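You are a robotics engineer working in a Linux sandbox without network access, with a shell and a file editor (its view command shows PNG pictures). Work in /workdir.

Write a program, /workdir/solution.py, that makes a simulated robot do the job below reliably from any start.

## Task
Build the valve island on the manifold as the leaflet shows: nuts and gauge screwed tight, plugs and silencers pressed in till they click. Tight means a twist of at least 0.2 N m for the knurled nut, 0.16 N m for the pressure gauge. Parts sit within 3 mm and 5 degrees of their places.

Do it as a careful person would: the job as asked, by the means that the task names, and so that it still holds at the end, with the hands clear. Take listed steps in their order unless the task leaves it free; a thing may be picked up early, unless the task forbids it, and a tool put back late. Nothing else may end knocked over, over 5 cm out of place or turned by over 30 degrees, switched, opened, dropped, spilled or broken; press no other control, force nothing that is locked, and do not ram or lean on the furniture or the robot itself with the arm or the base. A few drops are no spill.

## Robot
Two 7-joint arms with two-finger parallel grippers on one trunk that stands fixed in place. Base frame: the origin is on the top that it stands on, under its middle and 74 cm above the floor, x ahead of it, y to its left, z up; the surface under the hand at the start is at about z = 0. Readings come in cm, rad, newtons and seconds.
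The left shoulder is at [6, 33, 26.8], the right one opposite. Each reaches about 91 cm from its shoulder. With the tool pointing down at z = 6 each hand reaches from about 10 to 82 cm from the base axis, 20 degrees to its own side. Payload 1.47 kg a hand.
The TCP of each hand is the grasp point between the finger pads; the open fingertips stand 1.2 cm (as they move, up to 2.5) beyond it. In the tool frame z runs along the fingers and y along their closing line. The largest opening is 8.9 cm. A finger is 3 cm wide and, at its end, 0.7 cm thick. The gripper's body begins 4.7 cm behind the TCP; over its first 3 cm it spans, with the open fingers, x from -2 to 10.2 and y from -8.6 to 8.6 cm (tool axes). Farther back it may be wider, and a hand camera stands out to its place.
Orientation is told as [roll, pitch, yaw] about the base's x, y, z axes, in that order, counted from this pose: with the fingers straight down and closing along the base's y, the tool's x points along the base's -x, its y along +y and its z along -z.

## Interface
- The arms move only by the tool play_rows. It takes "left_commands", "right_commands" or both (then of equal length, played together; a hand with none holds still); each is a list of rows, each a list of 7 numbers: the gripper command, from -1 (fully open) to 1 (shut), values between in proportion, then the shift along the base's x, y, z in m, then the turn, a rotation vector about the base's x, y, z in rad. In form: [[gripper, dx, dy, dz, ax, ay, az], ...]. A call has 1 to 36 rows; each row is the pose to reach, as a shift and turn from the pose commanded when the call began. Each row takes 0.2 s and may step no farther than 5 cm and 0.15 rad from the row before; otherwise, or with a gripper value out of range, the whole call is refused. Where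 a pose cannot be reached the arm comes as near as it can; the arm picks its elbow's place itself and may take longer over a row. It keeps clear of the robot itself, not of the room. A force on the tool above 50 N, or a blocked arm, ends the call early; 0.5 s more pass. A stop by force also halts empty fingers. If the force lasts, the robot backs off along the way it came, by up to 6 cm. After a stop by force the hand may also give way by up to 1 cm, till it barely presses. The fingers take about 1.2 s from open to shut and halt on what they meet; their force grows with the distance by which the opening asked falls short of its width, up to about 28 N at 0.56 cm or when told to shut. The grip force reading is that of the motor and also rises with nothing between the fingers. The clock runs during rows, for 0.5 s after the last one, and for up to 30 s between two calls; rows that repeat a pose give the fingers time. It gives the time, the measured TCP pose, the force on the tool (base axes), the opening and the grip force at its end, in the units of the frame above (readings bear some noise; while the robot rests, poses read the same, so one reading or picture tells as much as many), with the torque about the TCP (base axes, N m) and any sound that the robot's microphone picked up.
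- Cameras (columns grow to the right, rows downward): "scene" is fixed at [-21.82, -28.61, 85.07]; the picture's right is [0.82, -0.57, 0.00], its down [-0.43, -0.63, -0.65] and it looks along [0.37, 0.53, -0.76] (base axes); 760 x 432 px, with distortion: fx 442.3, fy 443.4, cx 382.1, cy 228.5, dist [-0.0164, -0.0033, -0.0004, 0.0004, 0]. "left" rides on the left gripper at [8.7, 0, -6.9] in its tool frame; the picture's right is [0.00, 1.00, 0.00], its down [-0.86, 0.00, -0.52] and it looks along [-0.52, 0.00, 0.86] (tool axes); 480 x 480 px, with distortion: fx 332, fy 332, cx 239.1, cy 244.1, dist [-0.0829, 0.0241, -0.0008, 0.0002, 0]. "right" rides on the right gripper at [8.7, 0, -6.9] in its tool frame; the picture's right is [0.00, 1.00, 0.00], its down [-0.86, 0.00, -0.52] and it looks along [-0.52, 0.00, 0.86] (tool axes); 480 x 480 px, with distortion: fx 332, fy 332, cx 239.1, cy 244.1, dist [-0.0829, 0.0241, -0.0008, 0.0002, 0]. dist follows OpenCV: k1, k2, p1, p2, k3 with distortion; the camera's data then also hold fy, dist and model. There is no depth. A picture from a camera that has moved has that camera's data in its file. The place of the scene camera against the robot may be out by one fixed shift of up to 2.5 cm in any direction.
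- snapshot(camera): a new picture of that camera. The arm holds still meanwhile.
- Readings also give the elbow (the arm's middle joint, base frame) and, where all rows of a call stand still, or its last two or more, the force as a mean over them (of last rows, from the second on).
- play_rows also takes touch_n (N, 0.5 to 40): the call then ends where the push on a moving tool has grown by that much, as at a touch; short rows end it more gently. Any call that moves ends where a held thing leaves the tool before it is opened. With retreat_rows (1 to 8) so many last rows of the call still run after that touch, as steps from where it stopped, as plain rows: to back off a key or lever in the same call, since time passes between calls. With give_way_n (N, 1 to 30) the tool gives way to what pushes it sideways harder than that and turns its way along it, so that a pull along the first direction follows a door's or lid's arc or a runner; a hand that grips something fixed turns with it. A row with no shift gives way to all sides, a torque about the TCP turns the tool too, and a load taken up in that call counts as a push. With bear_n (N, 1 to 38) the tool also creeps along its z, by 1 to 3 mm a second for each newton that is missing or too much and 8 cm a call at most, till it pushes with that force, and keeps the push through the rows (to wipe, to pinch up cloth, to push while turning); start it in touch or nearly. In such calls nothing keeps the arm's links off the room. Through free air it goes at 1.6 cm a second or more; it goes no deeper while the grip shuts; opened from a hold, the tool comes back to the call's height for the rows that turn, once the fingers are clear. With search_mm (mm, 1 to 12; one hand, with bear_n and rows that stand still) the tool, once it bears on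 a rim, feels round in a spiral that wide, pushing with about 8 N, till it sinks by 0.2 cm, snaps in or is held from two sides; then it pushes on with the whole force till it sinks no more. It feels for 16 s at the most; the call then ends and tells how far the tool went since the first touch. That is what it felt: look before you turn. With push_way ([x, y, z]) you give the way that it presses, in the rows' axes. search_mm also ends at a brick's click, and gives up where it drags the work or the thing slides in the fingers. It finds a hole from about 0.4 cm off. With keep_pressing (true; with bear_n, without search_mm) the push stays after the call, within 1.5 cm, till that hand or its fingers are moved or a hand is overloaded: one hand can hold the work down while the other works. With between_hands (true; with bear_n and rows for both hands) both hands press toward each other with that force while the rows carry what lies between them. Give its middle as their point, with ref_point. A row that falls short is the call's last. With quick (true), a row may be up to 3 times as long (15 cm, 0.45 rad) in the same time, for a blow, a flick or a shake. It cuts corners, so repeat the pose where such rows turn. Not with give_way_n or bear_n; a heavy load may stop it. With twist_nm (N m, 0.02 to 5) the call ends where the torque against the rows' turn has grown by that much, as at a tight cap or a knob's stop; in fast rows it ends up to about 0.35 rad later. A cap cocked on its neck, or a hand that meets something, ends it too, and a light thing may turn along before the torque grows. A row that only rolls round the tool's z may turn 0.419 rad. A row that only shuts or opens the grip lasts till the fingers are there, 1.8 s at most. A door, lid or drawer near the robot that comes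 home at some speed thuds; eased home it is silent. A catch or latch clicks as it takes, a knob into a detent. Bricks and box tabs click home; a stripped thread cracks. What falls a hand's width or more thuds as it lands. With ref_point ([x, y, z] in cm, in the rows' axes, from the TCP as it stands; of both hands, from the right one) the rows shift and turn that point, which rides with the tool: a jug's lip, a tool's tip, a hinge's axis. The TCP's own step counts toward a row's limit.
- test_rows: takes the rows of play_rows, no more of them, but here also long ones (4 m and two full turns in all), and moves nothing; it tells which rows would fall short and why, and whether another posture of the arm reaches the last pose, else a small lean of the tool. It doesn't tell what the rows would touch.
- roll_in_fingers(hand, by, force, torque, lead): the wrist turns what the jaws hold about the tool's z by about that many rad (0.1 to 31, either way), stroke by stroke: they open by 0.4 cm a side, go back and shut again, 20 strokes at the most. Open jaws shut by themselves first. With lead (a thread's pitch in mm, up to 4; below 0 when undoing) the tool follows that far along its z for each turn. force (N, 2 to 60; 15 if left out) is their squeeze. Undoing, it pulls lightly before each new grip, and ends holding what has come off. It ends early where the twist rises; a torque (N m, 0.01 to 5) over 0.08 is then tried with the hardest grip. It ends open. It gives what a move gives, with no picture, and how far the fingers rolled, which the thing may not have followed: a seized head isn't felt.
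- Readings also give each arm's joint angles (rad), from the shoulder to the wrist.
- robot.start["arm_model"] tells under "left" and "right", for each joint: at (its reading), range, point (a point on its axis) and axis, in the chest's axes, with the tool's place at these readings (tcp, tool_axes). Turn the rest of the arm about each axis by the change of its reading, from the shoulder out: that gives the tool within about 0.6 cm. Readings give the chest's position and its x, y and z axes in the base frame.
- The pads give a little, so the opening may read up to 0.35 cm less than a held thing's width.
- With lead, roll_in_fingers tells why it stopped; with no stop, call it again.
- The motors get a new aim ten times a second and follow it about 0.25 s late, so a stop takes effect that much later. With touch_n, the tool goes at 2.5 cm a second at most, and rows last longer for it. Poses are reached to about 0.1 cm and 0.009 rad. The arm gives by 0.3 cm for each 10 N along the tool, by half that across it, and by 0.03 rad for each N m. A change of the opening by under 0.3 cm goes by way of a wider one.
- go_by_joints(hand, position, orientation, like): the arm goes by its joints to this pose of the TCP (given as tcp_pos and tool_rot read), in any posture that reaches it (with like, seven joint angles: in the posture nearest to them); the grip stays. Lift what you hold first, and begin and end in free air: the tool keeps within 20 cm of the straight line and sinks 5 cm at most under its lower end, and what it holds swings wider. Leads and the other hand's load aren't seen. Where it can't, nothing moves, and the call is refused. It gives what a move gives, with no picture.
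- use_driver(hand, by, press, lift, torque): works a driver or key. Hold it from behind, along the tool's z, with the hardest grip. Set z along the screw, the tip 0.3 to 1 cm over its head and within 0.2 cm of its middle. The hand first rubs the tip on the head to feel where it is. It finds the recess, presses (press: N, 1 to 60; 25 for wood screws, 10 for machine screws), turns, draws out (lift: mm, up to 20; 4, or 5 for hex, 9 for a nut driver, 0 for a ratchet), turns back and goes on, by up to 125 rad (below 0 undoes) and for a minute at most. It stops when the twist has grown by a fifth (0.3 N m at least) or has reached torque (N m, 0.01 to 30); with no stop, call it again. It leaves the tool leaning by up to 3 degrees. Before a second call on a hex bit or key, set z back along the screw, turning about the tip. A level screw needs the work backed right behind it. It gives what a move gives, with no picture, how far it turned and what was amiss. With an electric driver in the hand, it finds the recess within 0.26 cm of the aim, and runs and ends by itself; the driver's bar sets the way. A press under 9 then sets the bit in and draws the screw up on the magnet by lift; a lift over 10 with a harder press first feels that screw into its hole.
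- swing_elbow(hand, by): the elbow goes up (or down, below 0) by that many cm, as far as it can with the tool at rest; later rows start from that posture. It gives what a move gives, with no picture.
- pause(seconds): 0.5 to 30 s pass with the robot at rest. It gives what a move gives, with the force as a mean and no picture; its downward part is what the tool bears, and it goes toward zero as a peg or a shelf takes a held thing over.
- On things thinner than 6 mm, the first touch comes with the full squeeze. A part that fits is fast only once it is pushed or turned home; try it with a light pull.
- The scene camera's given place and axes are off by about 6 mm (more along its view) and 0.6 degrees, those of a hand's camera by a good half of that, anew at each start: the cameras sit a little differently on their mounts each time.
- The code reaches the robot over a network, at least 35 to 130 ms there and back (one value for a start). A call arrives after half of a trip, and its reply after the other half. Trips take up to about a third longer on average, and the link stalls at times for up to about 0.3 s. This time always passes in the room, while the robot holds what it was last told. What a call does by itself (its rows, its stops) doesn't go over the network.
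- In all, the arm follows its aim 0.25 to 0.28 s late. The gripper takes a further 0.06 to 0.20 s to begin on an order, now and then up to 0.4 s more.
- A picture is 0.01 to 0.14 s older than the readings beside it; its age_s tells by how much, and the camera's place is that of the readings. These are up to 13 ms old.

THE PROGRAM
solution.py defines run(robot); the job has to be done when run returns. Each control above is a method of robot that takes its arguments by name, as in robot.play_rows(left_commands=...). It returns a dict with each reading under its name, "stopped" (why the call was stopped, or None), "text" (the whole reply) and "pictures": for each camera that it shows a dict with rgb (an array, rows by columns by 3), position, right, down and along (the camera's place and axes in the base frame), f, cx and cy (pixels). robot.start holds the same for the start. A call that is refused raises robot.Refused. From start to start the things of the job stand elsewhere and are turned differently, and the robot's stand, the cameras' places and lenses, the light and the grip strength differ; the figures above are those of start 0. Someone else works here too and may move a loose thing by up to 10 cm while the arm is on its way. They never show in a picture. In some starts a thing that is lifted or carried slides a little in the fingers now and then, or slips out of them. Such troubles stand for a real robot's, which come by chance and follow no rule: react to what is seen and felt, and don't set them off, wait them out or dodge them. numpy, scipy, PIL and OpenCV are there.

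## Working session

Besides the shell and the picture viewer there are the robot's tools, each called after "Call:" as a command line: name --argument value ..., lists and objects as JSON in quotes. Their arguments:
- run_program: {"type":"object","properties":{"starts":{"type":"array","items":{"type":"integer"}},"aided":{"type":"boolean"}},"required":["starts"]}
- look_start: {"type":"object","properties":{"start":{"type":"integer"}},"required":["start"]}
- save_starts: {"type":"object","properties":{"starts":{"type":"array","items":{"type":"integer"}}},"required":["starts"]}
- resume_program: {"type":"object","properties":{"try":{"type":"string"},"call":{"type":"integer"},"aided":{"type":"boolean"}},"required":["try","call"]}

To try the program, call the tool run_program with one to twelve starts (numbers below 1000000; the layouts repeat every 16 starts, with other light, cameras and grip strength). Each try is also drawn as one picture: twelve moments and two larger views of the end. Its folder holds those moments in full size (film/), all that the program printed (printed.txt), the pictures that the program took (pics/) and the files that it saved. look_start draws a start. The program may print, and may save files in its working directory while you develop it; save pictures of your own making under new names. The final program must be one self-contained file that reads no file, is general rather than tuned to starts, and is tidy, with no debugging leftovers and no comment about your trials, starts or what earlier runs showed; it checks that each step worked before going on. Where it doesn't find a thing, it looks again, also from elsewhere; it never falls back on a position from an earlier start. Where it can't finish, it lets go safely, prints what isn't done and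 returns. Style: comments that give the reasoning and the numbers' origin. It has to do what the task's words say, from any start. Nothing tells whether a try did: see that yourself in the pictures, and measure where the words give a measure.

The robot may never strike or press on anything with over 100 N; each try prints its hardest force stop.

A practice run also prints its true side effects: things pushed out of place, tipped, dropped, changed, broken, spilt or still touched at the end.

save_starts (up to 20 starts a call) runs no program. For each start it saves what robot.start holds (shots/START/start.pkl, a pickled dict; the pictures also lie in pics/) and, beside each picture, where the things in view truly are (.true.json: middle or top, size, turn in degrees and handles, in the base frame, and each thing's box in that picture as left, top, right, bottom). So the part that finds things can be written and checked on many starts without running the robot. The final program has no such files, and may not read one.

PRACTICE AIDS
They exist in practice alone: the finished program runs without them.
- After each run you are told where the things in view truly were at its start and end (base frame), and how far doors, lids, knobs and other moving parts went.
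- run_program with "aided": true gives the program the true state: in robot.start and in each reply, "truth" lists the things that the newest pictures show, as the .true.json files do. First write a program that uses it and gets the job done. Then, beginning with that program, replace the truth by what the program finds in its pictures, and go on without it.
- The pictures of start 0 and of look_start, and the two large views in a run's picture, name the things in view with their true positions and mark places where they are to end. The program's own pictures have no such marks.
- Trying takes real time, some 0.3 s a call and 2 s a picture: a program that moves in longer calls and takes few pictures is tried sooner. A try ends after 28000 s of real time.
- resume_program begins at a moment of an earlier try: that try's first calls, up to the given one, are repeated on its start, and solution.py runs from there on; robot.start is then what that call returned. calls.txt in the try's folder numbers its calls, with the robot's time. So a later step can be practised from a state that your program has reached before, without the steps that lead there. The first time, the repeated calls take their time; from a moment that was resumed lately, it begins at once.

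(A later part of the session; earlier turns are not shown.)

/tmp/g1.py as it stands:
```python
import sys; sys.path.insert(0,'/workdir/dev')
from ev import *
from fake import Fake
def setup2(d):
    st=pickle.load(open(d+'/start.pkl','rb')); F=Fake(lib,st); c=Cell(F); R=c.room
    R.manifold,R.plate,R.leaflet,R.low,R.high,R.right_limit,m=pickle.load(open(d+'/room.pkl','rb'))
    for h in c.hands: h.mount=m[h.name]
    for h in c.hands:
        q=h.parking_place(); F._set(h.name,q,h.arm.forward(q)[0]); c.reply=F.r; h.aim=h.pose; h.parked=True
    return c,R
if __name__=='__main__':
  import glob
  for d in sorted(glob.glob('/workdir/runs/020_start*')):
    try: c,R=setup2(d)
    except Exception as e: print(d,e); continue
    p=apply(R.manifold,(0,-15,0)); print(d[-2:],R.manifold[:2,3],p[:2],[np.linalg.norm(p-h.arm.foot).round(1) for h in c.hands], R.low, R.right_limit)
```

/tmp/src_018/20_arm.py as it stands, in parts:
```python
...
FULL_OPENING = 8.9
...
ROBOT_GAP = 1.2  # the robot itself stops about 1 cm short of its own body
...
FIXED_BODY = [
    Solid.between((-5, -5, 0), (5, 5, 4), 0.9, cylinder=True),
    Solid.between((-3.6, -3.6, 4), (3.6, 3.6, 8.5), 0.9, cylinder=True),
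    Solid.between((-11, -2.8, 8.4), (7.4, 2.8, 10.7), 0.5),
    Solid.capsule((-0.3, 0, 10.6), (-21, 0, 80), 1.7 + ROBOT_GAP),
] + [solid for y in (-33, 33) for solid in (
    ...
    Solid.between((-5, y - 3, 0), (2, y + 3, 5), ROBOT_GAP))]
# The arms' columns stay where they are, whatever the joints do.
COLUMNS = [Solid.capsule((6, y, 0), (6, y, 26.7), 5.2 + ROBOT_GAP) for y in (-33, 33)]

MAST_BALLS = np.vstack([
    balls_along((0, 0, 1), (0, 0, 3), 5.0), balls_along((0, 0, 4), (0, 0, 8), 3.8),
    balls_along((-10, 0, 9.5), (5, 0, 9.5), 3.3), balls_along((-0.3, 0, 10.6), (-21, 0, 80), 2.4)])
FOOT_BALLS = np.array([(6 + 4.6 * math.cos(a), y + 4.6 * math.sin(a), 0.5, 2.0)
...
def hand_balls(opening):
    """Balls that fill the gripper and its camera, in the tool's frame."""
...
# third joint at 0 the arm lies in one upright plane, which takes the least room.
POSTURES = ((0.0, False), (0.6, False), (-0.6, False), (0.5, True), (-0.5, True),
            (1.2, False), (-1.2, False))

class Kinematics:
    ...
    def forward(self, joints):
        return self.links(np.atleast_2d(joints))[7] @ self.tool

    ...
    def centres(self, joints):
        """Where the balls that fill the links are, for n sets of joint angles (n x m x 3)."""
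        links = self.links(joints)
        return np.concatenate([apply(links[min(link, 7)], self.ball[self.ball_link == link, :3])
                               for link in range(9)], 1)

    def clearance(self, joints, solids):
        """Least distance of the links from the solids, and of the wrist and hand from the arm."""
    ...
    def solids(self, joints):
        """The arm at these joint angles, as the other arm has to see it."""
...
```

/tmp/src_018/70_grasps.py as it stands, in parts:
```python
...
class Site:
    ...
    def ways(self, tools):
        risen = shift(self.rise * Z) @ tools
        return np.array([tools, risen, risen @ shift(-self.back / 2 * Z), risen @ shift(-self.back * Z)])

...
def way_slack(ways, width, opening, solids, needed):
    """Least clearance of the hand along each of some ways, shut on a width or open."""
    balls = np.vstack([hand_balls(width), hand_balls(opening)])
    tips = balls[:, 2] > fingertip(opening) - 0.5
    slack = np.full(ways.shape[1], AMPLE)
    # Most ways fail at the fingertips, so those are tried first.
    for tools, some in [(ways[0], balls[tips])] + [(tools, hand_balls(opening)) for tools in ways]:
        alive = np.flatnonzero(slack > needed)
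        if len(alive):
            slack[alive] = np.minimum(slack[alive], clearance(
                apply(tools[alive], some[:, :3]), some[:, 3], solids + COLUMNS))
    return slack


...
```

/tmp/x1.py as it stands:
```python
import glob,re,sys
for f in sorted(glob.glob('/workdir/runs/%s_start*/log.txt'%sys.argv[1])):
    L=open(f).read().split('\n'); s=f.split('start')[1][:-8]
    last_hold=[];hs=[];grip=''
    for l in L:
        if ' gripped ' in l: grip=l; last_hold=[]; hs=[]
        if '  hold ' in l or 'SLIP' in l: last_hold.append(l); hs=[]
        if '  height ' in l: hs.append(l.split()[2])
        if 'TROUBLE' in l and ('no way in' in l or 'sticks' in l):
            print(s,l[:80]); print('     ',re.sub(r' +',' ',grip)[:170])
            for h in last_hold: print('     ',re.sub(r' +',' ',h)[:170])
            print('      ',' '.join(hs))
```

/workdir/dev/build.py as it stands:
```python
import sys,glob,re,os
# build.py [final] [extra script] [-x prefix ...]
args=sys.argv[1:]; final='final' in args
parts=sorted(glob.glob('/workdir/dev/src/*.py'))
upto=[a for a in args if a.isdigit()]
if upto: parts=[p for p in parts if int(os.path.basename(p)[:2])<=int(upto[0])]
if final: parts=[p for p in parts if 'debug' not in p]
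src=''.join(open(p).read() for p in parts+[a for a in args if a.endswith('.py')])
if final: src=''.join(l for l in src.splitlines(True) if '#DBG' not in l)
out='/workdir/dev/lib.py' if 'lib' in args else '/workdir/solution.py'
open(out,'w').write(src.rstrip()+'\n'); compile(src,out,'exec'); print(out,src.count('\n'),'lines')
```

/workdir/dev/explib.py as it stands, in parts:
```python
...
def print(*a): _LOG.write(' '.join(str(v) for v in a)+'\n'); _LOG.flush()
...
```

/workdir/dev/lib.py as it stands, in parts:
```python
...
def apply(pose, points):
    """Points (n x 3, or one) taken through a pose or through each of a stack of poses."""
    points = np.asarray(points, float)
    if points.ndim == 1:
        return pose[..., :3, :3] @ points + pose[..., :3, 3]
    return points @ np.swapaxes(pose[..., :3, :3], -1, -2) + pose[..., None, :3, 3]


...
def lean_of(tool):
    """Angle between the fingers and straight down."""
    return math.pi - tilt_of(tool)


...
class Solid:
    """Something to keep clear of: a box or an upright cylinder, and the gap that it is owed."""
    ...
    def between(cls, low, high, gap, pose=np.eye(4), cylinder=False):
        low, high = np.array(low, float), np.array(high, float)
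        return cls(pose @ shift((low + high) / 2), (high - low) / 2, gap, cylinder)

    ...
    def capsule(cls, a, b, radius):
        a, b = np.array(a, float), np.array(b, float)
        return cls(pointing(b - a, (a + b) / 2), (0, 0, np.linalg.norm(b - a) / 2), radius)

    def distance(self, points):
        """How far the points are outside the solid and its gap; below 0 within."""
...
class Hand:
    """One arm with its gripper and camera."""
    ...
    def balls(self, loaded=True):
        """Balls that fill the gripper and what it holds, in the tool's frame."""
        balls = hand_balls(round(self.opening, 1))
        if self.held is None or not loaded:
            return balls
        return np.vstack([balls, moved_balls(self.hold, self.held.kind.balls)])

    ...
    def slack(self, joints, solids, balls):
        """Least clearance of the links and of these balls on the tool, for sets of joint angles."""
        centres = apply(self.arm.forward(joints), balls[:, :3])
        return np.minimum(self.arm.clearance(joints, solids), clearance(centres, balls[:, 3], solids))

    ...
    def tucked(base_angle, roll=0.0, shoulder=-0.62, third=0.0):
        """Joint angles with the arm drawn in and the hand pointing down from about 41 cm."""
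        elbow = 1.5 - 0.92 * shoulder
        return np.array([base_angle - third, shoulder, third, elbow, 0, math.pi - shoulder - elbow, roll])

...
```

```bash
cd /workdir; sed -n 39,90p runs/021_start44/log.txt | cut -c1-330; python /tmp/x1.py 020 | cut -c1-200 | grep -v -E "gripped|hold " | head -70
```

```text
BEAR+GIVE 0 0
  1.1 {} [24.95 -2.4  13.5 ] [-0.    0.03  0.04] F [0.5, -0.4, -1.3] None T [0.0, 0.03, -0.02] []
  3.6 {'bear_n': 12, 'give_way_n': 2} [24.86 -2.24 12.63] [-0.02 -0.03  0.04] F [-3.4, 2.6, 8.8] [-1.53, -0.6, 8.53] T [-0.02, -0.24, 0.09] []
  1.2 {} [24.83 -2.55 12.88] [-0.02 -0.02  0.03] F [-0.9, 0.2, -1.3] None T [0.0, -0.01, 0.0] []
BEAR+GIVE 0.12 0
  1.2 {} [25.04 -2.5  13.35] [-0.02 -0.02  0.03] F [-0.1, 0.3, -1.3] None T [0.02, 0.02, 0.0] []
  3.6 {'bear_n': 12, 'give_way_n': 2} [25.11 -2.31 12.43] [-0.02 -0.08  0.04] F [-3.5, 0.1, 9.9] [-1.94, -0.5, 8.46] T [-0.04, -0.24, 0.01] []
  1.2 {} [25.11 -2.69 12.82] [-0.02 -0.07  0.03] F [-0.5, 0.5, -1.0] None T [0.0, 0.01, -0.01] []
BEAR+GIVE -0.12 0
  1.2 {} [24.8  -2.48 13.49] [-0.02 -0.07  0.03] F [0.2, 0.0, -1.9] None T [-0.01, 0.05, 0.02] []
  3.6 {'bear_n': 12, 'give_way_n': 2} [24.97 -2.32 12.14] [-0.03 -0.12  0.03] F [-3.6, 1.1, 8.9] [-1.89, -0.15, 7.67] T [-0.03, -0.26, 0.01] []
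  1.2 {} [24.9  -2.6  12.74] [-0.03 -0.11  0.03] F [-0.3, 0.1, -2.0] None T [-0.02, 0.01, 0.02] []
BEAR+GIVE 0 0.12
  1.2 {} [25.02 -2.43 13.56] [-0.03 -0.11  0.03] F [-0.5, 0.2, -1.1] None T [-0.01, 0.0, -0.01] []
  3.5 {'bear_n': 12, 'give_way_n': 2} [25.11 -2.27 11.99] [-0.04 -0.16  0.03] F [-2.3, 0.5, 7.4] [-2.49, 0.15, 7.46] T [-0.05, -0.24, 0.0] []
  1.2 {} [25.21 -2.5  12.92] [-0.05 -0.15  0.03] F [-0.1, -0.5, -2.2] None T [0.0, 0.02, -0.04] []
BEAR+GIVE 0 -0.12
  1.2 {} [24.95 -2.74 13.42] [-0.05 -0.15  0.03] F [-0.2, 0.6, -1.1] None T [0.0, 0.02, 0.02] []
  3.6 {'bear_n': 12, 'give_way_n': 2} [25.1  -2.64 11.81] [-0.04 -0.19  0.02] F [-3.2, 1.0, 8.2] [-2.81, -0.41, 7.19] T [0.03, -0.21, 0.04] []
  1.2 {} [25.13 -2.9  12.94] [-0.05 -0.18  0.02] F [0.7, -0.4, -0.9] None T [-0.03, 0.02, -0.05] []
BEAR 0 0
  1.2 {} [24.96 -2.57 13.48] [-0.05 -0.18  0.02] F [-0.1, -0.4, -0.8] None T [0.02, -0.01, 0.05] []
  3.6 {'bear_n': 12} [25.31 -2.49 11.83] [-0.04 -0.19  0.02] F [-5.3, -1.0, 10.0] [-4.04, -1.13, 7.43] T [0.0, -0.19, -0.03] []
  1.2 {} [25.27 -2.78 12.97] [-0.05 -0.18  0.02] F [0.0, -0.2, -0.8] None T [0.02, 0.04, -0.01] []
BEAR 0.12 0
  1.2 {} [25.11 -2.53 13.43] [-0.05 -0.18  0.02] F [0.5, 0.5, -1.9] None T [-0.01, 0.04, 0.03] []
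  3.6 {'bear_n': 12} [25.43 -2.44 11.83] [-0.04 -0.19  0.02] F [-5.5, -0.6, 9.3] [-3.97, -1.29, 7.46] T [-0.08, -0.21, -0.05] []
  1.2 {} [25.52 -2.64 12.88] [-0.05 -0.18  0.02] F [0.4, -0.5, -1.7] None T [0.03, -0.01, -0.01] []
BEAR -0.12 0
  1.2 {} [24.78 -2.5  13.57] [-0.05 -0.18  0.02] F [-0.7, -0.2, -1.9] None T [0.0, 0.01, -0.02] []
  3.9 {'bear_n': 12} [25.17 -2.46 11.63] [-0.04 -0.19  0.02] F [-5.3, -0.5, 9.0] [-3.72, -0.83, 6.72] T [-0.04, -0.24, -0.04] []
  1.2 {} [25.26 -2.6  12.84] [-0.05 -0.18  0.02] F [0.9, 0.2, -1.4] None T [-0.02, 0.0, 0.02] []
BEAR 0 0.12
  1.2 {} [24.94 -2.37 13.45] [-0.05 -0.18  0.02] F [0.3, -1.0, -2.8] None T [0.01, 0.02, 0.0] []
  3.6 {'bear_n': 12} [25.31 -2.35 11.59] [-0.04 -0.19  0.02] F [-5.0, -0.7, 9.6] [-3.87, -1.09, 6.86] T [-0.04, -0.22, -0.03] []
  1.1 {} [25.32 -2.52 12.83] [-0.05 -0.18  0.02] F [0.7, 0.0, -1.4] None T [0.01, -0.02, 0.0] []
BEAR 0 -0.12
  1.3 {} [25.01 -2.62 13.54] [-0.05 -0.18  0.02] F [0.7, 0.3, -1.3] None T [0.02, 0.02, 0.0] []
  3.5 {'bear_n': 12} [25.4  -2.61 11.6 ] [-0.04 -0.19  0.02] F [-4.2, 0.0, 7.4] [-3.62, -1.9, 7.0] T [0.01, -0.16, -0.04] []
  1.2 {} [25.42 -2.83 12.92] [-0.05 -0.18  0.02] F [0.2, -0.1, -1.2] None T [-0.01, -0.03, 0.02] []
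44  197.0 TROUBLE the blue valve of station 1 finds no way in
       7.00 7.08 6.95 6.95 7.09 7.03 7.03 7.07 7.07 7.07 7.09 7.09 7.08 7.12 7.06 7.09 7.08
44  410.7 TROUBLE the gold valve of station 3 finds no way in
       6.90 7.00 6.36 7.05 6.98 6.87 7.12 6.96 7.10 7.11 7.09 7.08 7.10 7.06 7.10 7.08 7.08 7.08
44 1089.5 TROUBLE the nut of station 3 finds no way in
       1.24 1.32 1.30 1.32 1.30 1.30 1.32 1.31 1.30 1.31 1.30 1.31 1.31 1.31 1.19 1.19 1.18
44 1500.0 TROUBLE the plug of station 2 finds no way in
       0.67 0.69 0.80 0.78 0.62 0.67 0.76 0.81 0.79 0.79 0.77 0.80 0.71 0.79 0.79 0.80 0.79
44 1663.8 TROUBLE the plug of station 3 finds no way in
       0.64 0.60 0.71 0.69 0.76 0.60 0.77 0.75 0.77 0.77 0.76 0.76 0.76 0.76 0.76 0.76 0.77
44 1780.3 TROUBLE the plug of station 3 finds no way in
       0.63 0.63 0.77 0.76 0.62 0.66 0.77 0.77 0.77 0.78 0.77 0.75 0.78 0.76 0.74 0.78 0.78
45  404.9 TROUBLE the coil of station 2 finds no way in
       3.93 4.04 4.07 4.00 3.94 4.01 4.10 4.10 4.09 4.11 4.08 4.10 4.10 4.10 4.11 4.09 4.11
46  266.0 TROUBLE the gold valve of station 2 finds no way in
       6.98 6.88 7.11 7.11 6.97 7.10 7.05 7.08 7.09 7.08 7.10 7.08 7.11 7.08 7.06 7.06 7.11
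46  535.3 TROUBLE the coil of station 1 finds no way in
       3.93 3.88 4.10 4.09 3.91 4.10 4.10 4.07 4.10 4.10 3.86 4.10 4.11 4.11 4.12 4.10 4.10
46  642.1 TROUBLE the coil of station 1 finds no way in
       3.95 3.82 4.10 4.12 3.99 4.11 3.94 4.05 4.11 4.11 4.10 4.11 4.08 4.11 4.11 4.12 4.11
46 1307.9 TROUBLE the coil of station 4 finds no way in
       4.13 4.12 4.12 4.12 4.12 4.12 4.13 4.13 4.12 4.12 4.12 4.11 4.12 4.12 4.12 4.12 4.11
46 1641.2 TROUBLE the nut of station 1 finds no way in
      1564.4 SLIP merit 0.56 [-0.27 0.11 0. ] [0. 0.01 0. ] TRUTH off [-0.23 0.07 -0.21] dyaw 112.6 tilt 0.6/0
       1.08 0.97 1.05 1.07 1.06 1.07 1.04 1.00 1.07 1.06 1.06 1.08 1.06 1.05 1.06 1.07 1.07
47 1676.3 TROUBLE the plug of station 3 finds no way in
       0.61 0.59 0.72 0.63 0.62 0.61 0.75 0.75 0.76 0.75 0.78 0.76 0.76 0.76 0.75 0.75 0.75
47 1810.4 TROUBLE the plug of station 3 finds no way in
       0.62 0.67 0.80 0.69 0.70 0.67 0.67 0.79 0.79 0.78 0.79 0.78 0.79 0.77 0.80 0.79 0.78
49 1106.1 TROUBLE the nut of station 4 finds no way in
       1.24 1.26 1.31 1.29 1.27 1.31 1.28 1.30 1.30 1.30 1.32 1.30 1.29 1.29 1.32 1.30 1.29
49 1356.2 TROUBLE the plug of station 1 finds no way in
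       0.61 0.65 0.76 0.74 0.58 0.62 0.70 0.76 0.77 0.77 0.75 0.77 0.78 0.75 0.78 0.78 0.76
49 1607.4 TROUBLE the plug of station 2 finds no way in
       0.58 0.64 0.72 0.71 0.59 0.63 0.76 0.75 0.74 0.75 0.74 0.76 0.76 0.77 0.75 0.77 0.76
49 1940.3 TROUBLE the gauge finds no way in
       0.92 0.90 1.08 1.03 0.95 1.09 1.00 1.10 1.11 1.10 1.08 1.08 1.08 1.10 1.10 1.09 1.08
51  227.8 TROUBLE the blue valve of station 1 finds no way in
       6.72 6.98 7.03 7.02 7.00 7.03 7.01 7.10 7.11 7.09 7.07 7.11 7.09 7.10 7.08 7.10 7.10
51  369.9 TROUBLE the gold valve of station 3 sticks 4.3 cm above its place
       5.53 5.49 5.43 5.39 5.29 5.32 4.56 4.60 4.54 4.47 4.30 4.27
51  621.3 TROUBLE the coil of station 2 finds no way in
       3.86 3.99 4.04 3.95 3.95 4.04 4.04 4.08 4.09 4.07 4.09 4.07 4.09 4.07 4.09 4.09 4.09
52  497.5 TROUBLE the coil of station 3 finds no way in
       3.90 4.00 4.07 3.81 3.93 4.08 3.97 4.08 4.10 4.09 4.11 4.09 4.08 4.09 4.08 4.07 4.08
52 1119.1 TROUBLE the nut of station 4 finds no way in
       1.24 1.29 1.29 1.27 1.27 1.27 1.29 1.29 1.26 1.28 1.29 1.26 1.30 1.26 1.28 1.27 1.29
53  283.3 TROUBLE the gold valve of station 3 finds no way in
       7.02 6.75 7.13 7.10 7.07 7.12 6.96 7.07 7.11 7.10 7.08 7.10 7.08 7.09 7.11 7.07 7.07
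53  725.4 TROUBLE the nut of station 2 finds no way in
       1.29 1.27 1.34 1.32 1.32 1.33 1.34 1.32 1.34 1.34 1.33 1.34 1.30 1.34 1.34 1.32 1.33
54  291.9 TROUBLE the gold valve of station 3 finds no way in
       6.93 7.11 7.02 7.05 7.03 7.07 6.97 7.07 7.03 7.04 7.04 7.01 6.98 7.00 6.97 6.99 6.96
54  497.1 TROUBLE the blue valve of station 4 finds no way in
       6.94 7.08 7.07 6.68 7.03 6.95 6.81 7.07 7.09 7.08 7.10 7.09 7.10 7.08 7.09 7.07 7.07
54  704.5 TROUBLE the coil of station 2 finds no way in
       3.89 3.90 3.97 4.10 4.10 4.09 3.98 4.11 4.10 4.12 4.08 4.09 4.07 4.03 4.08 4.07 4.07
54  803.2 TROUBLE the coil of station 3 sticks 1.9 cm above its place
       2.77 2.22 2.19 2.13 2.01 1.95 1.94 1.95 1.94 1.95 1.92 1.94
55 1464.7 TROUBLE the plug of station 4 finds no way in
       0.67 0.81 0.83 0.76 0.78 0.81 0.78 0.82 0.82 0.82 0.74 0.80 0.81 0.82 0.82 0.83 0.82
```

```bash
cd /workdir; cat /tmp/g4.py; grep -E "plan plug|TROUBLE|SEAT |gripped plug" runs/020_start46/log.txt | awk '$1>2300' | cut -c1-300 | head -40
```

```text
import sys; sys.path.insert(0,'/tmp')
from g1 import *
c,R=setup2('/workdir/runs/020_start46')
J=Job(c)
for s in J.seats[:15]: p=Part(s.kind,s.pose,20); p.fitted=True; s.part=p; R.parts.append(p)
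seat=J.seats[15]
print(log_pose(R.plate),log_pose(R.leaflet),R.low,R.high)
for ri in (2,3):
  for yaw in (0,1,2,3):
    T=turn(Z,yaw)@PLUG.rests[ri]; T=moved(T,((45.3,4.8,0)-apply(T,PLUG.shape.middle))*(1,1,0)); p=Part(PLUG,T,17); R.parts.append(p)
    solids=R.solids([p]); G=grasps_for(PLUG)
    print(ri,yaw,'direct',log_plan(plan_grasp(c.hands,PLUG,G,[pick_site(p),seat.site],solids))[:250])
    for k,rest in enumerate(PLUG.rests[:2]):
      for h in c.hands[:1]:
        print('   rest',k,log_plan(plan_grasp([h],PLUG,G,[pick_site(p),J.spot(h,seat,PLUG,rest)],solids))[:250])
    R.parts.remove(p)
2300.1    plan plug [21.18 23.72  1.59] tilt 0 sharp 17 direct left cost 1.4 w2.2 1.4 at [29.62 21.2  12.  ] lean 30 open 3.0 q [ 0.3  -0.14  0.    2.36  0.15  1.43  0.25]
2317.5 SEAT plug of station 4
2317.5    plan plug [45.29  4.86  1.1 ] tilt 90 sharp 11 RESTAGE left cost 20.8 w3.5 0.3 at [45.7   4.87  2.94] lean 0 open 4.7 q [0.62 0.21 0.   2.14 0.   0.79 0.63] | 0.5 at [14.29 -0.29  2.94] lean 0 open 4.3 q [ 1.33 -0.23  0.    2.66  0.    0.72  0.54]
2328.7    plan plug [45.28  4.76  1.1 ] tilt 90 sharp 17 RESTAGE left cost 20.6 w3.5 0.2 at [45.7   4.74  2.94] lean 0 open 4.7 q [0.62 0.21 0.   2.14 0.   0.79 0.59] | 0.4 at [14.29 -0.29  2.94] lean 0 open 4.3 q [ 1.33 -0.23  0.    2.66  0.    0.72  0.54]
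2339.1    gripped plug support 0.65 [-0.09 -0.01  0.07] [-0.    0.01  0.  ] TRUTH off [ 0.08 -0.04  0.  ] dyaw -160.8 tilt 90.0/90
2341.3    plan plug [45.28  4.76  1.1 ] tilt 90 sharp 17 RESTAGE left cost 18.1 w3.5 0.1 at [44.45  8.    3.01] lean 0 open 4.3 q [0.58 0.13 0.   2.24 0.   0.77 0.57]
2352.8    plan plug [44.06  8.03  1.1 ] tilt 90 sharp 5 RESTAGE left cost 28.6 w3.5 0.2 at [44.48  8.03  2.94] lean 0 open 4.7 q [ 0.58  0.13  0.    2.25 -0.    0.76  0.58] | 0.4 at [14.29 -0.29  2.94] lean 0 open 4.3 q [ 1.33 -0.23  0.    2.66  0.    0.72  0.54]
2361.8    plan plug [43.98  8.06  1.1 ] tilt 90 sharp 20 RESTAGE left cost 28.7 w3.5 0.3 at [44.4   8.06  2.94] lean 0 open 4.7 q [ 0.58  0.13  0.    2.25 -0.    0.76  0.58] | 0.4 at [14.29 -0.29  2.94] lean 0 open 4.3 q [ 1.33 -0.23  0.    2.66  0.    0.72  0.54]
2372.8    plan plug [44.02  8.08  1.1 ] tilt 90 sharp 17 RESTAGE left cost 28.6 w3.5 0.2 at [44.43  8.08  2.94] lean 0 open 4.7 q [0.58 0.13 0.   2.25 0.   0.76 0.57] | 0.4 at [14.29 -0.29  2.94] lean 0 open 4.3 q [ 1.33 -0.23  0.    2.66  0.    0.72  0.54]
2382.6    gripped plug support 0.65 [-0.07 -0.    0.09] [-0.    0.01 -0.  ] TRUTH off [ 0.02 -0.02  0.  ] dyaw -87.2 tilt 90.0/90
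2384.9    plan plug [44.02  8.08  1.1 ] tilt 90 sharp 17 RESTAGE left cost 26.2 w3.5 0.2 at [44.41  8.    2.93] lean 0 open 4.3 q [0.58 0.13 0.   2.25 0.   0.76 0.58]
2395.2    plan plug [44.    7.97  1.1 ] tilt 90 sharp 5 RESTAGE left cost 36.6 w3.5 0.2 at [44.41  7.96  2.94] lean 0 open 4.7 q [ 0.58  0.13  0.    2.25 -0.    0.77  0.58] | 0.4 at [14.29 -0.29  2.94] lean 0 open 4.3 q [ 1.33 -0.23  0.    2.66  0.    0.72  0.54]
2406.4    plan plug [44.02  7.99  1.1 ] tilt 90 sharp 19 RESTAGE left cost 36.8 w3.5 0.4 at [44.43  7.99  2.94] lean 0 open 4.7 q [0.58 0.13 0.   2.25 0.   0.76 0.58] | 0.5 at [14.41  0.    2.94] lean 0 open 4.3 q [ 1.32 -0.24  0.    2.66  0.    0.72  1.32]
2419.5    plan plug [44.06  7.98  1.1 ] tilt 90 sharp 17 RESTAGE left cost 36.6 w3.5 0.2 at [44.47  7.98  2.94] lean 0 open 4.7 q [0.58 0.13 0.   2.25 0.   0.76 0.57] | 0.4 at [14.29 -0.29  2.94] lean 0 open 4.3 q [ 1.33 -0.23  0.    2.66  0.    0.72  0.54]
2430.6    gripped plug support 0.63 [-0.09 -0.02  0.06] [-0.    0.01  0.  ] TRUTH off [ 0.06 -0.02 -0.  ] dyaw 82.8 tilt 90.0/90
2432.8    plan plug [44.06  7.98  1.1 ] tilt 90 sharp 17 RESTAGE left cost 34.2 w3.5 0.2 at [44.38  8.    2.91] lean 0 open 4.3 q [ 0.58  0.13  0.    2.25 -0.    0.76  0.58]
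2443.7    plan plug [44.03  7.96  1.1 ] tilt 90 sharp 5 RESTAGE left cost 44.6 w3.5 0.2 at [44.44  7.96  2.94] lean 0 open 4.7 q [ 0.58  0.13  0.    2.25 -0.    0.77  0.58] | 0.4 at [14.29 -0.29  2.94] lean 0 open 4.3 q [ 1.33 -0.23  0.    2.66  0.    0.72  0.54]
2454.8    plan plug [43.96  7.93  1.1 ] tilt 90 sharp 18 RESTAGE left cost 44.7 w3.2 0.2 at [43.96  8.46  3.05] lean 0 open 4.4 q [ 0.58  0.11  0.    2.27 -0.    0.76 -0.98] | 0.3 at [14.38  0.38  3.05] lean 0 open 4.0 q [ 1.32 -0.26  0.    2.68  0.    0.72 -1.04]
2466.0    plan plug [43.96  7.98  1.1 ] tilt 90 sharp 16 RESTAGE left cost 44.6 w3.2 0.1 at [43.96  8.51  3.05] lean 0 open 4.4 q [ 0.57  0.11  0.    2.27 -0.    0.76 -0.99] | 0.3 at [14.38  0.38  3.05] lean 0 open 4.0 q [ 1.32 -0.26  0.    2.68  0.    0.72 -1.04]
2477.6    gripped plug support 0.52 [ 0.02 -0.02  0.03] [-0.    0.04 -0.01] TRUTH off [-0.04  0.08 -0.  ] dyaw 17.1 tilt 89.8/90
2479.8    plan plug [43.96  7.98  1.1 ] tilt 90 sharp 16 RESTAGE left cost 42.2 w3.2 0.2 at [44.    8.55  2.98] lean 0 open 4.0 q [ 0.57  0.11  0.    2.28  0.    0.76 -1.  ]
2490.3    plan plug [44.03  8.02  1.11] tilt 90 sharp 5 RESTAGE left cost 52.6 w3.2 0.1 at [44.02  8.55  3.06] lean 0 open 4.4 q [ 0.57  0.11  0.    2.27 -0.01  0.76 -0.99] | 0.3 at [14.38  0.38  3.05] lean 0 open 4.0 q [ 1.32 -0.26  0.    2.68  0.    0.72 -1.04]
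2500.8    plan plug [44.    7.91  1.11] tilt 90 sharp 20 RESTAGE left cost 52.9 w3.2 0.3 at [43.98  8.44  3.06] lean 0 open 4.4 q [ 0.58  0.11  0.    2.27 -0.01  0.76 -0.97] | 0.4 at [14.38  0.38  3.05] lean 0 open 4.0 q [ 1.32 -0.26  0.    2.68  0.    0.72 -1.04]
2513.4    plan plug [44.02  7.97  1.1 ] tilt 90 sharp 18 RESTAGE left cost 52.6 w3.2 0.1 at [44.02  8.51  3.05] lean 0 open 4.4 q [ 0.57  0.11  0.    2.27  0.    0.76 -0.99] | 0.3 at [14.38  0.38  3.05] lean 0 open 4.0 q [ 1.32 -0.26  0.    2.68  0.    0.72 -1.04]
2523.0    gripped plug support 0.58 [-0.   -0.02  0.03] [-0.    0.04 -0.01] TRUTH off [-0.03  0.07  0.  ] dyaw 8.6 tilt 89.8/90
2525.4    plan plug [44.02  7.97  1.1 ] tilt 90 sharp 18 RESTAGE left cost 50.0 w3.2 0.0 at [44.    8.55  3.15] lean 0 open 4.0 q [ 0.57  0.11  0.    2.27 -0.    0.77 -1.  ]
2535.7    plan plug [44.04  7.97  1.1 ] tilt 90 sharp 5 RESTAGE left cost 60.6 w3.2 0.1 at [44.03  8.51  3.05] lean 0 open 4.4 q [ 0.57  0.11  0.    2.27 -0.    0.76 -0.99] | 0.3 at [14.38  0.38  3.05] lean 0 open 4.0 q [ 1.32 -0.26  0.    2.68  0.    0.72 -1.04]
2546.2    plan plug [44.07  7.91  1.1 ] tilt 90 sharp 19 RESTAGE left cost 60.7 w3.5 0.3 at [44.48  7.91  2.95] lean 0 open 4.7 q [ 0.58  0.13  0.    2.25 -0.    0.76  0.58] | 0.4 at [14.41  0.    2.94] lean 0 open 4.3 q [ 1.32 -0.24  0.    2.66  0.    0.72  1.32]
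2555.5    plan plug [44.09  7.91  1.1 ] tilt 90 sharp 17 RESTAGE left cost 60.6 w3.5 0.2 at [44.5   7.91  2.94] lean 0 open 4.7 q [0.58 0.13 0.   2.24 0.   0.77 0.58] | 0.4 at [14.29 -0.29  2.94] lean 0 open 4.3 q [ 1.33 -0.23  0.    2.66  0.    0.72  0.54]
2565.0    gripped plug support 0.65 [-0.06 -0.02  0.05] [-0.    0.01  0.  ] TRUTH off [-0.01 -0.03 -0.  ] dyaw -55.7 tilt 90.0/90
2567.3    plan plug [44.09  7.91  1.1 ] tilt 90 sharp 17 RESTAGE left cost 58.1 w3.5 0.1 at [44.43  8.    2.98] lean 0 open 4.3 q [0.58 0.13 0.   2.25 0.   0.77 0.58]
2577.3    plan plug [43.99  7.92  1.11] tilt 90 sharp 5 RESTAGE left cost 68.6 w3.5 0.2 at [44.4   7.92  2.95] lean 0 open 4.7 q [ 0.58  0.13  0.    2.25 -0.    0.76  0.58] | 0.4 at [14.29 -0.29  2.94] lean 0 open 4.3 q [ 1.33 -0.23  0.    2.66  0.    0.72  0.54]
2585.8    plan plug [43.99  7.97  1.1 ] tilt 90 sharp 19 RESTAGE left cost 68.8 w3.5 0.4 at [44.41  7.98  2.94] lean 0 open 4.7 q [0.58 0.13 0.   2.25 0.   0.76 0.59] | 0.5 at [14.41  0.    2.94] lean 0 open 4.3 q [ 1.32 -0.24  0.    2.66  0.    0.72  1.32]
2596.0    plan plug [44.02  7.95  1.1 ] tilt 90 sharp 17 RESTAGE left cost 68.6 w3.5 0.2 at [44.44  7.95  2.94] lean 0 open 4.7 q [0.58 0.13 0.   2.25 0.   0.76 0.58] | 0.4 at [14.29 -0.29  2.94] lean 0 open 4.3 q [ 1.33 -0.23  0.    2.66  0.    0.72  0.54]
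2606.5    gripped plug support 0.60 [-0.11 -0.    0.06] [-0.    0.01 -0.  ] TRUTH off [0.02 0.07 0.  ] dyaw -89.9 tilt 90.0/90
2608.7    plan plug [44.02  7.95  1.1 ] tilt 90 sharp 17 RESTAGE left cost 66.1 w3.5 0.1 at [44.36  8.    3.  ] lean 0 open 4.3 q [0.58 0.13 0.   2.25 0.   0.77 0.58]
2619.5    plan plug [44.01  8.02  1.1 ] tilt 90 sharp 5 RESTAGE left cost 76.6 w3.5 0.2 at [44.43  8.02  2.94] lean 0 open 4.7 q [0.58 0.13 0.   2.25 0.   0.76 0.58] | 0.4 at [14.29 -0.29  2.94] lean 0 open 4.3 q [ 1.33 -0.23  0.    2.66  0.    0.72  0.54]
2629.9    plan plug [43.96  8.01  1.1 ] tilt 90 sharp 20 RESTAGE left cost 76.7 w3.2 0.2 at [43.95  8.55  3.05] lean 0 open 4.4 q [ 0.57  0.11  0.    2.27  0.    0.76 -0.99] | 0.3 at [14.38  0.38  3.05] lean 0 open 4.0 q [ 1.32 -0.26  0.    2.68  0.    0.72 -1.04]
2640.1    plan plug [43.97  8.04  1.1 ] tilt 90 sharp 14 RESTAGE left cost 76.6 w3.2 0.1 at [43.97  8.58  3.05] lean 0 open 4.4 q [ 0.57  0.11  0.    2.27  0.    0.76 -0.99] | 0.3 at [14.38  0.38  3.05] lean 0 open 4.0 q [ 1.32 -0.26  0.    2.68  0.    0.72 -1.04]
2650.6    gripped plug support 0.45 [-0.02 -0.04 -0.02] [-0.    0.01 -0.  ] TRUTH off [ 0.04  0.04 -0.1 ] dyaw 29.3 tilt 90.1/90
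```

```bash
cd /workdir; cat dev/src/33_shapes.py | sed -n 75,151p; grep -E "gripped plug|TROUBLE the plug is not" runs/020_start47/log.txt | cut -c1-200; grep -B1 "gripped plug" runs/020_start47/log.txt | grep picture
```

```text
        pixels = np.round((picture.project(points) - corner) * scale * 8).astype(np.int32)
        for i in self.order(apply(inverse(pose), picture.eye)):
            own = slice(*self.first[i:i + 2])
            if ahead[own].any():
                cv2.fillConvexPoly(canvas, cv2.convexHull(pixels[own][ahead[own]]), int(values[i]), shift=3)

    def edges(self, pose, picture):
        """Points on the edges that the picture should show, their directions and lengths."""
        eye = apply(inverse(pose), picture.eye)
        sight = unit(eye - self.points)
        one, other = ((normals * sight).sum(1) > 0 for normals in (self.normals, self.other_normals))
        outline = one != other
        # A rounded edge shows where the sight grazes it, or else halfway round.
        corner = self.normals + self.other_normals
        corner /= (corner * self.normals).sum(1, keepdims=True)
        grazed = unit(np.cross(self.runs, sight))
        grazed *= np.sign((grazed * corner).sum(1, keepdims=True))
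        outward = np.where(outline[:, None], grazed, unit(corner))
        points = apply(pose, self.points + self.roundings[:, None] * (outward - corner))
        order = self.order(eye)
        depth = np.zeros(len(self.prisms), int)
        depth[order] = 1 + np.arange(len(order))
        canvas = np.zeros_like(picture.clear)
        self.paint(canvas, pose, picture, depth)
        pixels = picture.project(points)
        keep = (outline | (one & self.sharp)) & picture.shows(pixels)
        keep &= sample(canvas, np.round(pixels)) <= depth[self.owners]
        return points[keep], self.runs[keep] @ pose[:3, :3].T, self.lengths[keep]


# A part's frame: upright as it is fitted, the origin under its body, x away from the robot.
def valve_shape(colour):
    return Shape(block(colour, (0, 0, 0), Z, 2.98, 8.36, 2.56, rounding=0.07),
                 rod("hole", (2.4, 0, 2.98), Z, 0, 0.92), rod("hole", (2.4, 0, 0), -Z, 0, 0.92),
                 rod("grey", (0.4, 0, 2.98), Z, 0.42, 0.46),
                 *(rod("black", (-4.18, 0, z), -X, 0.46, 0.87) for z in (0.8, 2.2)))


COIL_SHAPE = Shape(block("black", (0, 0, 0), Z, 2.75, 7.58, 2.79),
                   rod("hole", (2.2, 0, 2.75), Z, 0, 0.86), rod("hole", (2.2, 0, 0), -Z, 0, 0.86),
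                   block("hole", (-2.4, 0, 2.75), Z, 0, 0.88, 1.27),
                   *(block("label", (1.0, y, 1.4), y * Y, 0, 1.0, 3.05) for y in (-1.4, 1.4)))
PLUG_SHAPE = Shape(block("grey", (0, 0, 0.78), Z, 2.39, 2.4, 2.2, rounding=0.19),
                   block("black", (0, 0, 0.78), -Z, 0.78, 0.75, 1.15),
                   rod("black", (-1.2, 0, 2.0), -X, 1.07, 1.39, sides=6),
                   rod("orange", (0, 0, 3.17), Z, 0, 0.58))
NUT_SHAPE = Shape(rod("steel", (0, 0, 0.5), Z, 1.1, 2.64), rod("metal", (0, 0, 0.5), -Z, 0, 2.64),
                  rod("steel", (0, 0, 0.5), -Z, 0.5, 1.6), rod("brass", (0, 0, 0), -Z, 0, 1.16),
                  *(rod(material, (0, 0, 1.6), Z, 0, diameter)
                    for material, diameter in (("metal", 2.64), ("brass", 1.16), ("brass", 0.82))))
SILENCER_SHAPE = Shape(rod("white", (0, 0, 1.73), Z, 2.45, 1.6), rod("white", (0, 0, 4.18), Z, 0.28, 1.34),
                       rod("navy", (0, 0, 1.73), -Z, 0.35, 1.6), rod("navy", (0, 0, 1.38), -Z, 1.38, 0.74))
GAUGE_SHAPE = Shape(rod("black", (0, 0, 1.92), Z, 1.96, 4.2, rounding=0.17),
                    rod("white", (0, 0, 3.88), Z, 0, 3.88), rod("brass", (0, 0, 1.92), -Z, 0.72, 1.4),
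                    rod("brass", (0, 0, 1.2), -Z, 1.2, 0.96))

MANIFOLD_TOP = 2.8
STATIONS = (8.4, 2.8, -2.8, -8.4)
STUD_X, STUD_TOP = 2.4, 9.8
PORTS = [(x, y) for y in STATIONS for x in (-1.2, 0, 1.2)]
SILENCER_HOLES = [(2.6, 14.8), (-2.6, 14.8)]
GAUGE_HOLE = (0, -15.0)


MANIFOLD_SHAPE = Shape(block("metal", (0, -0.2, 0), Z, MANIFOLD_TOP, 10.4, 35.6),
                       *(block("metal", (0, y - 0.2, 0.3), y * Y, 2.4, 0.6, 3.8) for y in (-17.8, 17.8)),
                       *(rod("steel", (STUD_X, y, MANIFOLD_TOP), Z, 7.0, 0.8) for y in STATIONS),
                       *(rod("steel", (x, y, MANIFOLD_TOP), Z, 0, 1.1)
                         for x, y in PORTS + SILENCER_HOLES + [GAUGE_HOLE]), spacing=1.0)
PLATE_TOP = 2.0
PLATE_SHAPE = Shape(block("black", (0, 0, 0), Z, PLATE_TOP, 19.0, 21.0),
                    block("plate", (0, 0, PLATE_TOP), Z, 0, 19.0, 21.0), spacing=1.0)
CARD = turn(Y, 0.52)  # the leaflet leans back from its lower edge
LEAFLET_SHAPE = Shape(Prism("paper", frame(X, Z, -Y, (0, 21.3, 0)),
                            np.array([(0, 0), (19.3, 0), 30.2 * CARD[::2, 2]]), 42.6), spacing=1.5)


  97.7    gripped plug support 0.28 [-0.01 -0.02  0.02] [-0.   -0.01  0.01] TRUTH off [-0.02  0.03 -0.01] dyaw 0.5 tilt 0.0/0
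 103.6 TROUBLE the plug is not between the fingers as it should be
 140.0    gripped plug support 0.36 [ 0.01 -0.02 -0.01] [-0.   -0.01 -0.  ] TRUTH off [ 0.04 -0.02 -0.02] dyaw -0.2 tilt 0.1/0
 145.6 TROUBLE the plug is not between the fingers as it should be
 184.2    gripped plug support 0.34 [ 0.   -0.04  0.  ] [-0.   -0.02 -0.  ] TRUTH off [ 0.02 -0.   -0.01] dyaw 0.1 tilt 0.2/0
1468.5    gripped plug support 0.52 [-0.01 -0.01  0.01] [-0. -0.  0.] TRUTH off [-0.08  0.02 -0.01] dyaw 0.0 tilt 0.0/0
1513.4    gripped plug support 0.36 [-0.06 -0.01 -0.  ] [-0.   -0.   -0.01] TRUTH off [ 0.05 -0.   -0.01] dyaw -0.2 tilt 0.0/0
1518.2 TROUBLE the plug is not between the fingers as it should be
1533.1    gripped plug support 0.51 [-0.    0.01  0.01] [0.   0.01 0.01] TRUTH off [-0.11  0.04 -0.01] dyaw 0.1 tilt 0.1/0
1575.0    gripped plug support 0.48 [-0.07 -0.04 -0.03] [-0.   -0.01 -0.  ] TRUTH off [ 0.01  0.03 -0.02] dyaw -0.4 tilt 0.2/0
1702.7    gripped plug support 0.48 [-0.01 -0.    0.  ] [-0.   -0.    0.01] TRUTH off [-0.02  0.01 -0.01] dyaw 0.2 tilt 0.0/0
1837.3    gripped plug support 0.43 [-0.03 -0.01 -0.02] [ 0.   -0.    0.01] TRUTH off [ 0.02 -0.06 -0.02] dyaw 0.2 tilt 0.1/0
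1873.0    gripped plug support 0.55 [-0.06 -0.04  0.01] [ 0.   -0.02 -0.  ] TRUTH off [ 0.03  0.04 -0.01] dyaw -0.5 tilt 0.0/0
  97.7    picture 15 right grip
 140.0    picture 18 right grip
 184.2    picture 21 right grip
1468.5    picture 73 right grip
1513.4    picture 77 right grip
1533.1    picture 79 right grip
1575.0    picture 83 right grip
1702.7    picture 86 right grip
1837.3    picture 89 right grip
1873.0    picture 93 right grip
```

```bash
cd /workdir/dev/src; python - <<'EOF'
import re
def sub(f,a,b,n=1):
    s=open(f).read(); assert s.count(a)>=1,(f,a); 
    if n==1: assert s.count(a)==1,(f,a,s.count(a))
    open(f,'w').write(s.replace(a,b))
# ---- arm model
sub('20_arm.py','''# The arms' columns stay where they are, whatever the joints do.
COLUMNS = [Solid.capsule((6, y, 0), (6, y, 26.7), 5.2 + ROBOT_GAP) for y in (-33, 33)]
''','''# The arms' columns stay where they are, whatever the joints do.
COLUMNS = [Solid.between((x - radius, y - radius, 0), (x + radius, y + radius, top), 1.05, cylinder=True)
           for x, radius, top in ((7.7, 5.9, 8.1), (7.1, 4.8, 26.7)) for y in (-33, 33)]
# What the robot itself keeps a hand away from, as though its fingers stood wide open.
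GUARDED = COLUMNS + FIXED_BODY[:2]
''')
sub('20_arm.py','''POSTURES = ((0.0, False), (0.6, False), (-0.6, False), (0.5, True), (-0.5, True),
            (1.2, False), (-1.2, False))''','''POSTURES = ((0.0, False), (0.6, False), (-0.6, False), (0.5, True), (-0.5, True),
            (1.0, False), (-1.0, False), (1.0, True), (-1.0, True))''')
sub('70_grasps.py','''    for tools, some in [(ways[0], balls[tips])] + [(tools, hand_balls(opening)) for tools in ways]:
        alive = np.flatnonzero(slack > needed)
        if len(alive):
            slack[alive] = np.minimum(slack[alive], clearance(
                apply(tools[alive], some[:, :3]), some[:, 3], solids + COLUMNS))
    return slack
''','''    checks = ([(ways[0], balls[tips], solids)]
              + [(tools, hand_balls(opening), solids + COLUMNS) for tools in ways]
              + [(tools, hand_balls(FULL_OPENING), GUARDED) for tools in ways])
    for tools, some, against in checks:
        alive = np.flatnonzero(slack > needed)
        if len(alive):
            slack[alive] = np.minimum(slack[alive], clearance(
                apply(tools[alive], some[:, :3]), some[:, 3], against))
    return slack
''')
EOF
cd /workdir; python dev/build.py lib; cat > /tmp/k1.py <<'EOF'
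import sys; sys.path.insert(0,'/tmp')
from g1 import *
c,R=setup2('/workdir/runs/020_start47')
goals=[[1.23,0.49,0.,1.53,0.,1.13,-1.91],[1.24,0.72,0.,1.16,0.,1.26,-1.9],[0.91,0.76,0.6,1.19,-0.41,1.31,1.29],[0.85,0.7,0.61,1.27,-0.43,1.31,-1.53],[0.62,0.95,1.13,1.16,-0.89,1.52,-1.41],[1.11,0.52,0.15,1.27,0.,1.36,-1.83],[1.69,0.56,-0.6,1.52,0.34,1.17,-2.12]]
L,Rr=c.left,c.right
cen=L.arm.centres(np.array(goals))
for ang in (-1.5,-1.1,-0.8,-0.4):
 for sh,th in ((-0.62,0),(-0.3,0),(-0.3,-1.1),(-0.3,-1.6),(-0.1,-1.1),(-0.1,-1.6),(-0.62,-0.6),(-0.62,-1.1)):
    q=Hand.tucked(ang,0,sh,th); S=Rr.arm.solids(q); T=Rr.arm.forward(q)[0]; C=Rr.arm.centres(q[None])[0]
    d=np.min([(s.distance(cen)-L.arm.ball[:,3]).min(1) for s in S],0)
    print(ang,sh,th,'tcp',T[:3,3],'lean %.0f'%math.degrees(lean_of(T)),'ymin %.0f xmin %.0f ymax %.0f'%((C[:,1]-Rr.arm.ball[:,3]).min(),(C[:,0]-Rr.arm.ball[:,3]).min(),(C[:,1]+Rr.arm.ball[:,3]).max()),'self %.1f'%Rr.slack(q[None],FIXED_BODY,hand_balls(8.9))[0],d)
EOF
python /tmp/k1.py
```

```text
/workdir/dev/lib.py 2542 lines
-1.5 -0.62 0 tcp [  7.97 -60.84  40.83] lean 0 ymin -73 xmin -7 ymax -15 self 3.0 [-0.72 -3.47 -0.11 -3.87 -1.84 -4.71 -0.91]
-1.5 -0.3 0 tcp [  8.64 -70.21  42.63] lean 0 ymin -82 xmin -6 ymax -22 self 3.0 [ 0.09 -3.41 -0.01 -3.55 -1.6  -3.36 -0.02]
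-1.5 -0.3 -1.1 tcp [  6.99 -72.43  36.11] lean 18 ymin -86 xmin -15 ymax -20 self 3.0 [-0.76  0.71  4.6  -0.2   2.1   0.97 -0.87]
-1.5 -0.3 -1.6 tcp [  7.71 -73.33  30.36] lean 24 ymin -88 xmin -15 ymax -21 self 3.0 [2.69 3.4  7.45 2.83 5.19 4.58 2.58]
-1.5 -0.1 -1.1 tcp [  8.06 -77.16  39.78] lean 6 ymin -90 xmin -9 ymax -21 self 3.0 [-0.74  0.73  4.62 -0.18  2.12 -0.07 -0.86]
-1.5 -0.1 -1.6 tcp [  8.08 -77.74  37.62] lean 8 ymin -91 xmin -9 ymax -21 self 3.0 [2.71 3.42 7.47 2.84 5.21 3.63 2.6 ]
-1.5 -0.62 -0.6 tcp [  6.97 -62.25  37.7 ] lean 20 ymin -75 xmin -18 ymax -18 self 3.0 [-2.26 -2.7   1.37 -3.45 -1.09 -1.17 -2.35]
-1.5 -0.62 -1.1 tcp [  8.36 -63.85  31.03] lean 35 ymin -78 xmin -23 ymax -19 self 3.0 [-0.78  0.68  4.57 -0.23  2.07  1.89 -0.89]
-1.1 -0.62 0 tcp [ 18.66 -57.87  40.83] lean 0 ymin -69 xmin -11 ymax -16 self 3.0 [-1.96 -3.55  0.54 -4.11 -1.77 -2.44 -2.08]
-1.1 -0.3 0 tcp [ 22.92 -66.25  42.63] lean 0 ymin -77 xmin -7 ymax -22 self 3.0 [-1.88 -3.54  0.56 -4.1  -1.77 -3.19 -1.96]
-1.1 -0.3 -1.1 tcp [ 22.27 -68.93  36.11] lean 18 ymin -82 xmin -11 ymax -20 self 3.0 [1.94 3.09 7.18 2.43 4.79 3.87 1.83]
-1.1 -0.3 -1.6 tcp [ 23.28 -69.48  30.36] lean 24 ymin -85 xmin -10 ymax -21 self 3.0 [4.89 3.62 7.54 3.29 5.53 6.12 4.8 ]
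-1.1 -0.1 -1.1 tcp [ 25.1  -72.87  39.78] lean 6 ymin -85 xmin -6 ymax -20 self 3.0 [1.96 3.11 7.2  2.45 4.81 2.89 1.85]
-1.1 -0.1 -1.6 tcp [ 25.34 -73.39  37.62] lean 8 ymin -86 xmin -5 ymax -21 self 3.0 [4.91 3.62 7.56 3.3  5.55 5.85 4.82]
-1.1 -0.62 -0.6 tcp [ 18.29 -59.57  37.7 ] lean 20 ymin -72 xmin -18 ymax -18 self 3.0 [-1.31 -0.06  3.85 -0.96  1.35  1.29 -1.42]
-1.1 -0.62 -1.1 tcp [ 20.19 -60.5   31.03] lean 35 ymin -79 xmin -19 ymax -20 self 3.0 [1.92 3.06 7.15 2.4  4.76 4.33 1.81]
-0.8 -0.62 0 tcp [ 25.45 -53.02  40.83] lean 0 ymin -63 xmin -13 ymax -18 self 3.0 [-2.23 -2.12  1.9  -2.94 -0.58 -0.55 -2.33]
-0.8 -0.3 0 tcp [ 32.   -59.76  42.63] lean 0 ymin -69 xmin -7 ymax -20 self 3.0 [-2.23 -2.1   1.93 -2.92 -0.56 -1.73 -2.33]
-0.8 -0.3 -1.1 tcp [ 32.16 -62.51  36.11] lean 18 ymin -75 xmin -8 ymax -21 self 3.0 [4.05 3.62 7.54 3.25 5.53 5.75 3.95]
-0.8 -0.3 -1.6 tcp [ 33.29 -62.74  30.36] lean 24 ymin -78 xmin -7 ymax -23 self 3.0 [5.17 3.62 7.54 3.29 5.54 6.14 5.1 ]
-0.8 -0.1 -1.1 tcp [ 36.03 -65.45  39.78] lean 6 ymin -76 xmin -3 ymax -21 self 3.0 [4.07 3.62 7.56 3.27 5.55 5.07 3.97]
-0.8 -0.1 -1.6 tcp [ 36.42 -65.87  37.62] lean 8 ymin -77 xmin -5 ymax -23 self 3.0 [5.17 3.62 7.56 3.31 5.55 5.84 5.11]
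-0.8 -0.62 -0.6 tcp [ 25.59 -54.75  37.7 ] lean 20 ymin -67 xmin -17 ymax -19 self 3.0 [0.49 2.09 6.05 1.25 3.56 3.1  0.38]
-0.8 -0.62 -1.1 tcp [ 27.68 -55.08  31.03] lean 35 ymin -75 xmin -16 ymax -21 self 3.0 [4.02 3.59 7.51 3.23 5.5  5.71 3.92]
-0.4 -0.62 0 tcp [ 31.71 -43.86  40.83] lean 0 ymin -51 xmin -13 ymax -19 self 3.0 [-0.78  0.68  3.43 -0.23  2.07  1.89 -0.89]
-0.4 -0.3 0 tcp [ 40.37 -47.52  42.63] lean 0 ymin -55 xmin -5 ymax -20 self 3.0 [-0.76  0.71  4.6  -0.2   2.1   0.97 -0.87]
-0.4 -0.3 -1.1 tcp [ 41.59 -50.    36.11] lean 18 ymin -65 xmin -6 ymax -22 self 3.0 [5.17 3.62 7.54 3.29 5.54 6.13 5.1 ]
-0.4 -0.3 -1.6 tcp [ 42.72 -49.77  30.36] lean 24 ymin -67 xmin -7 ymax -25 self 3.0 [5.17 3.62 7.55 3.29 5.54 6.14 5.1 ]
-0.4 -0.1 -1.1 tcp [ 46.3  -51.19  39.78] lean 6 ymin -61 xmin -5 ymax -22 self 3.0 [5.17 3.62 7.56 3.3  5.55 5.86 5.11]
-0.4 -0.1 -1.6 tcp [ 46.82 -51.43  37.62] lean 8 ymin -62 xmin -6 ymax -25 self 3.0 [5.17 3.62 7.56 3.31 5.56 5.67 5.11]
-0.4 -0.62 -0.6 tcp [ 32.52 -45.4   37.7 ] lean 20 ymin -62 xmin -13 ymax -21 self 3.0 [3.39 3.55 6.34 3.07 5.4  5.36 3.29]
-0.4 -0.62 -1.1 tcp [ 34.57 -44.89  31.03] lean 35 ymin -67 xmin -9 ymax -22 self 3.0 [5.14 3.6  6.24 3.26 5.51 6.1  5.07]
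```

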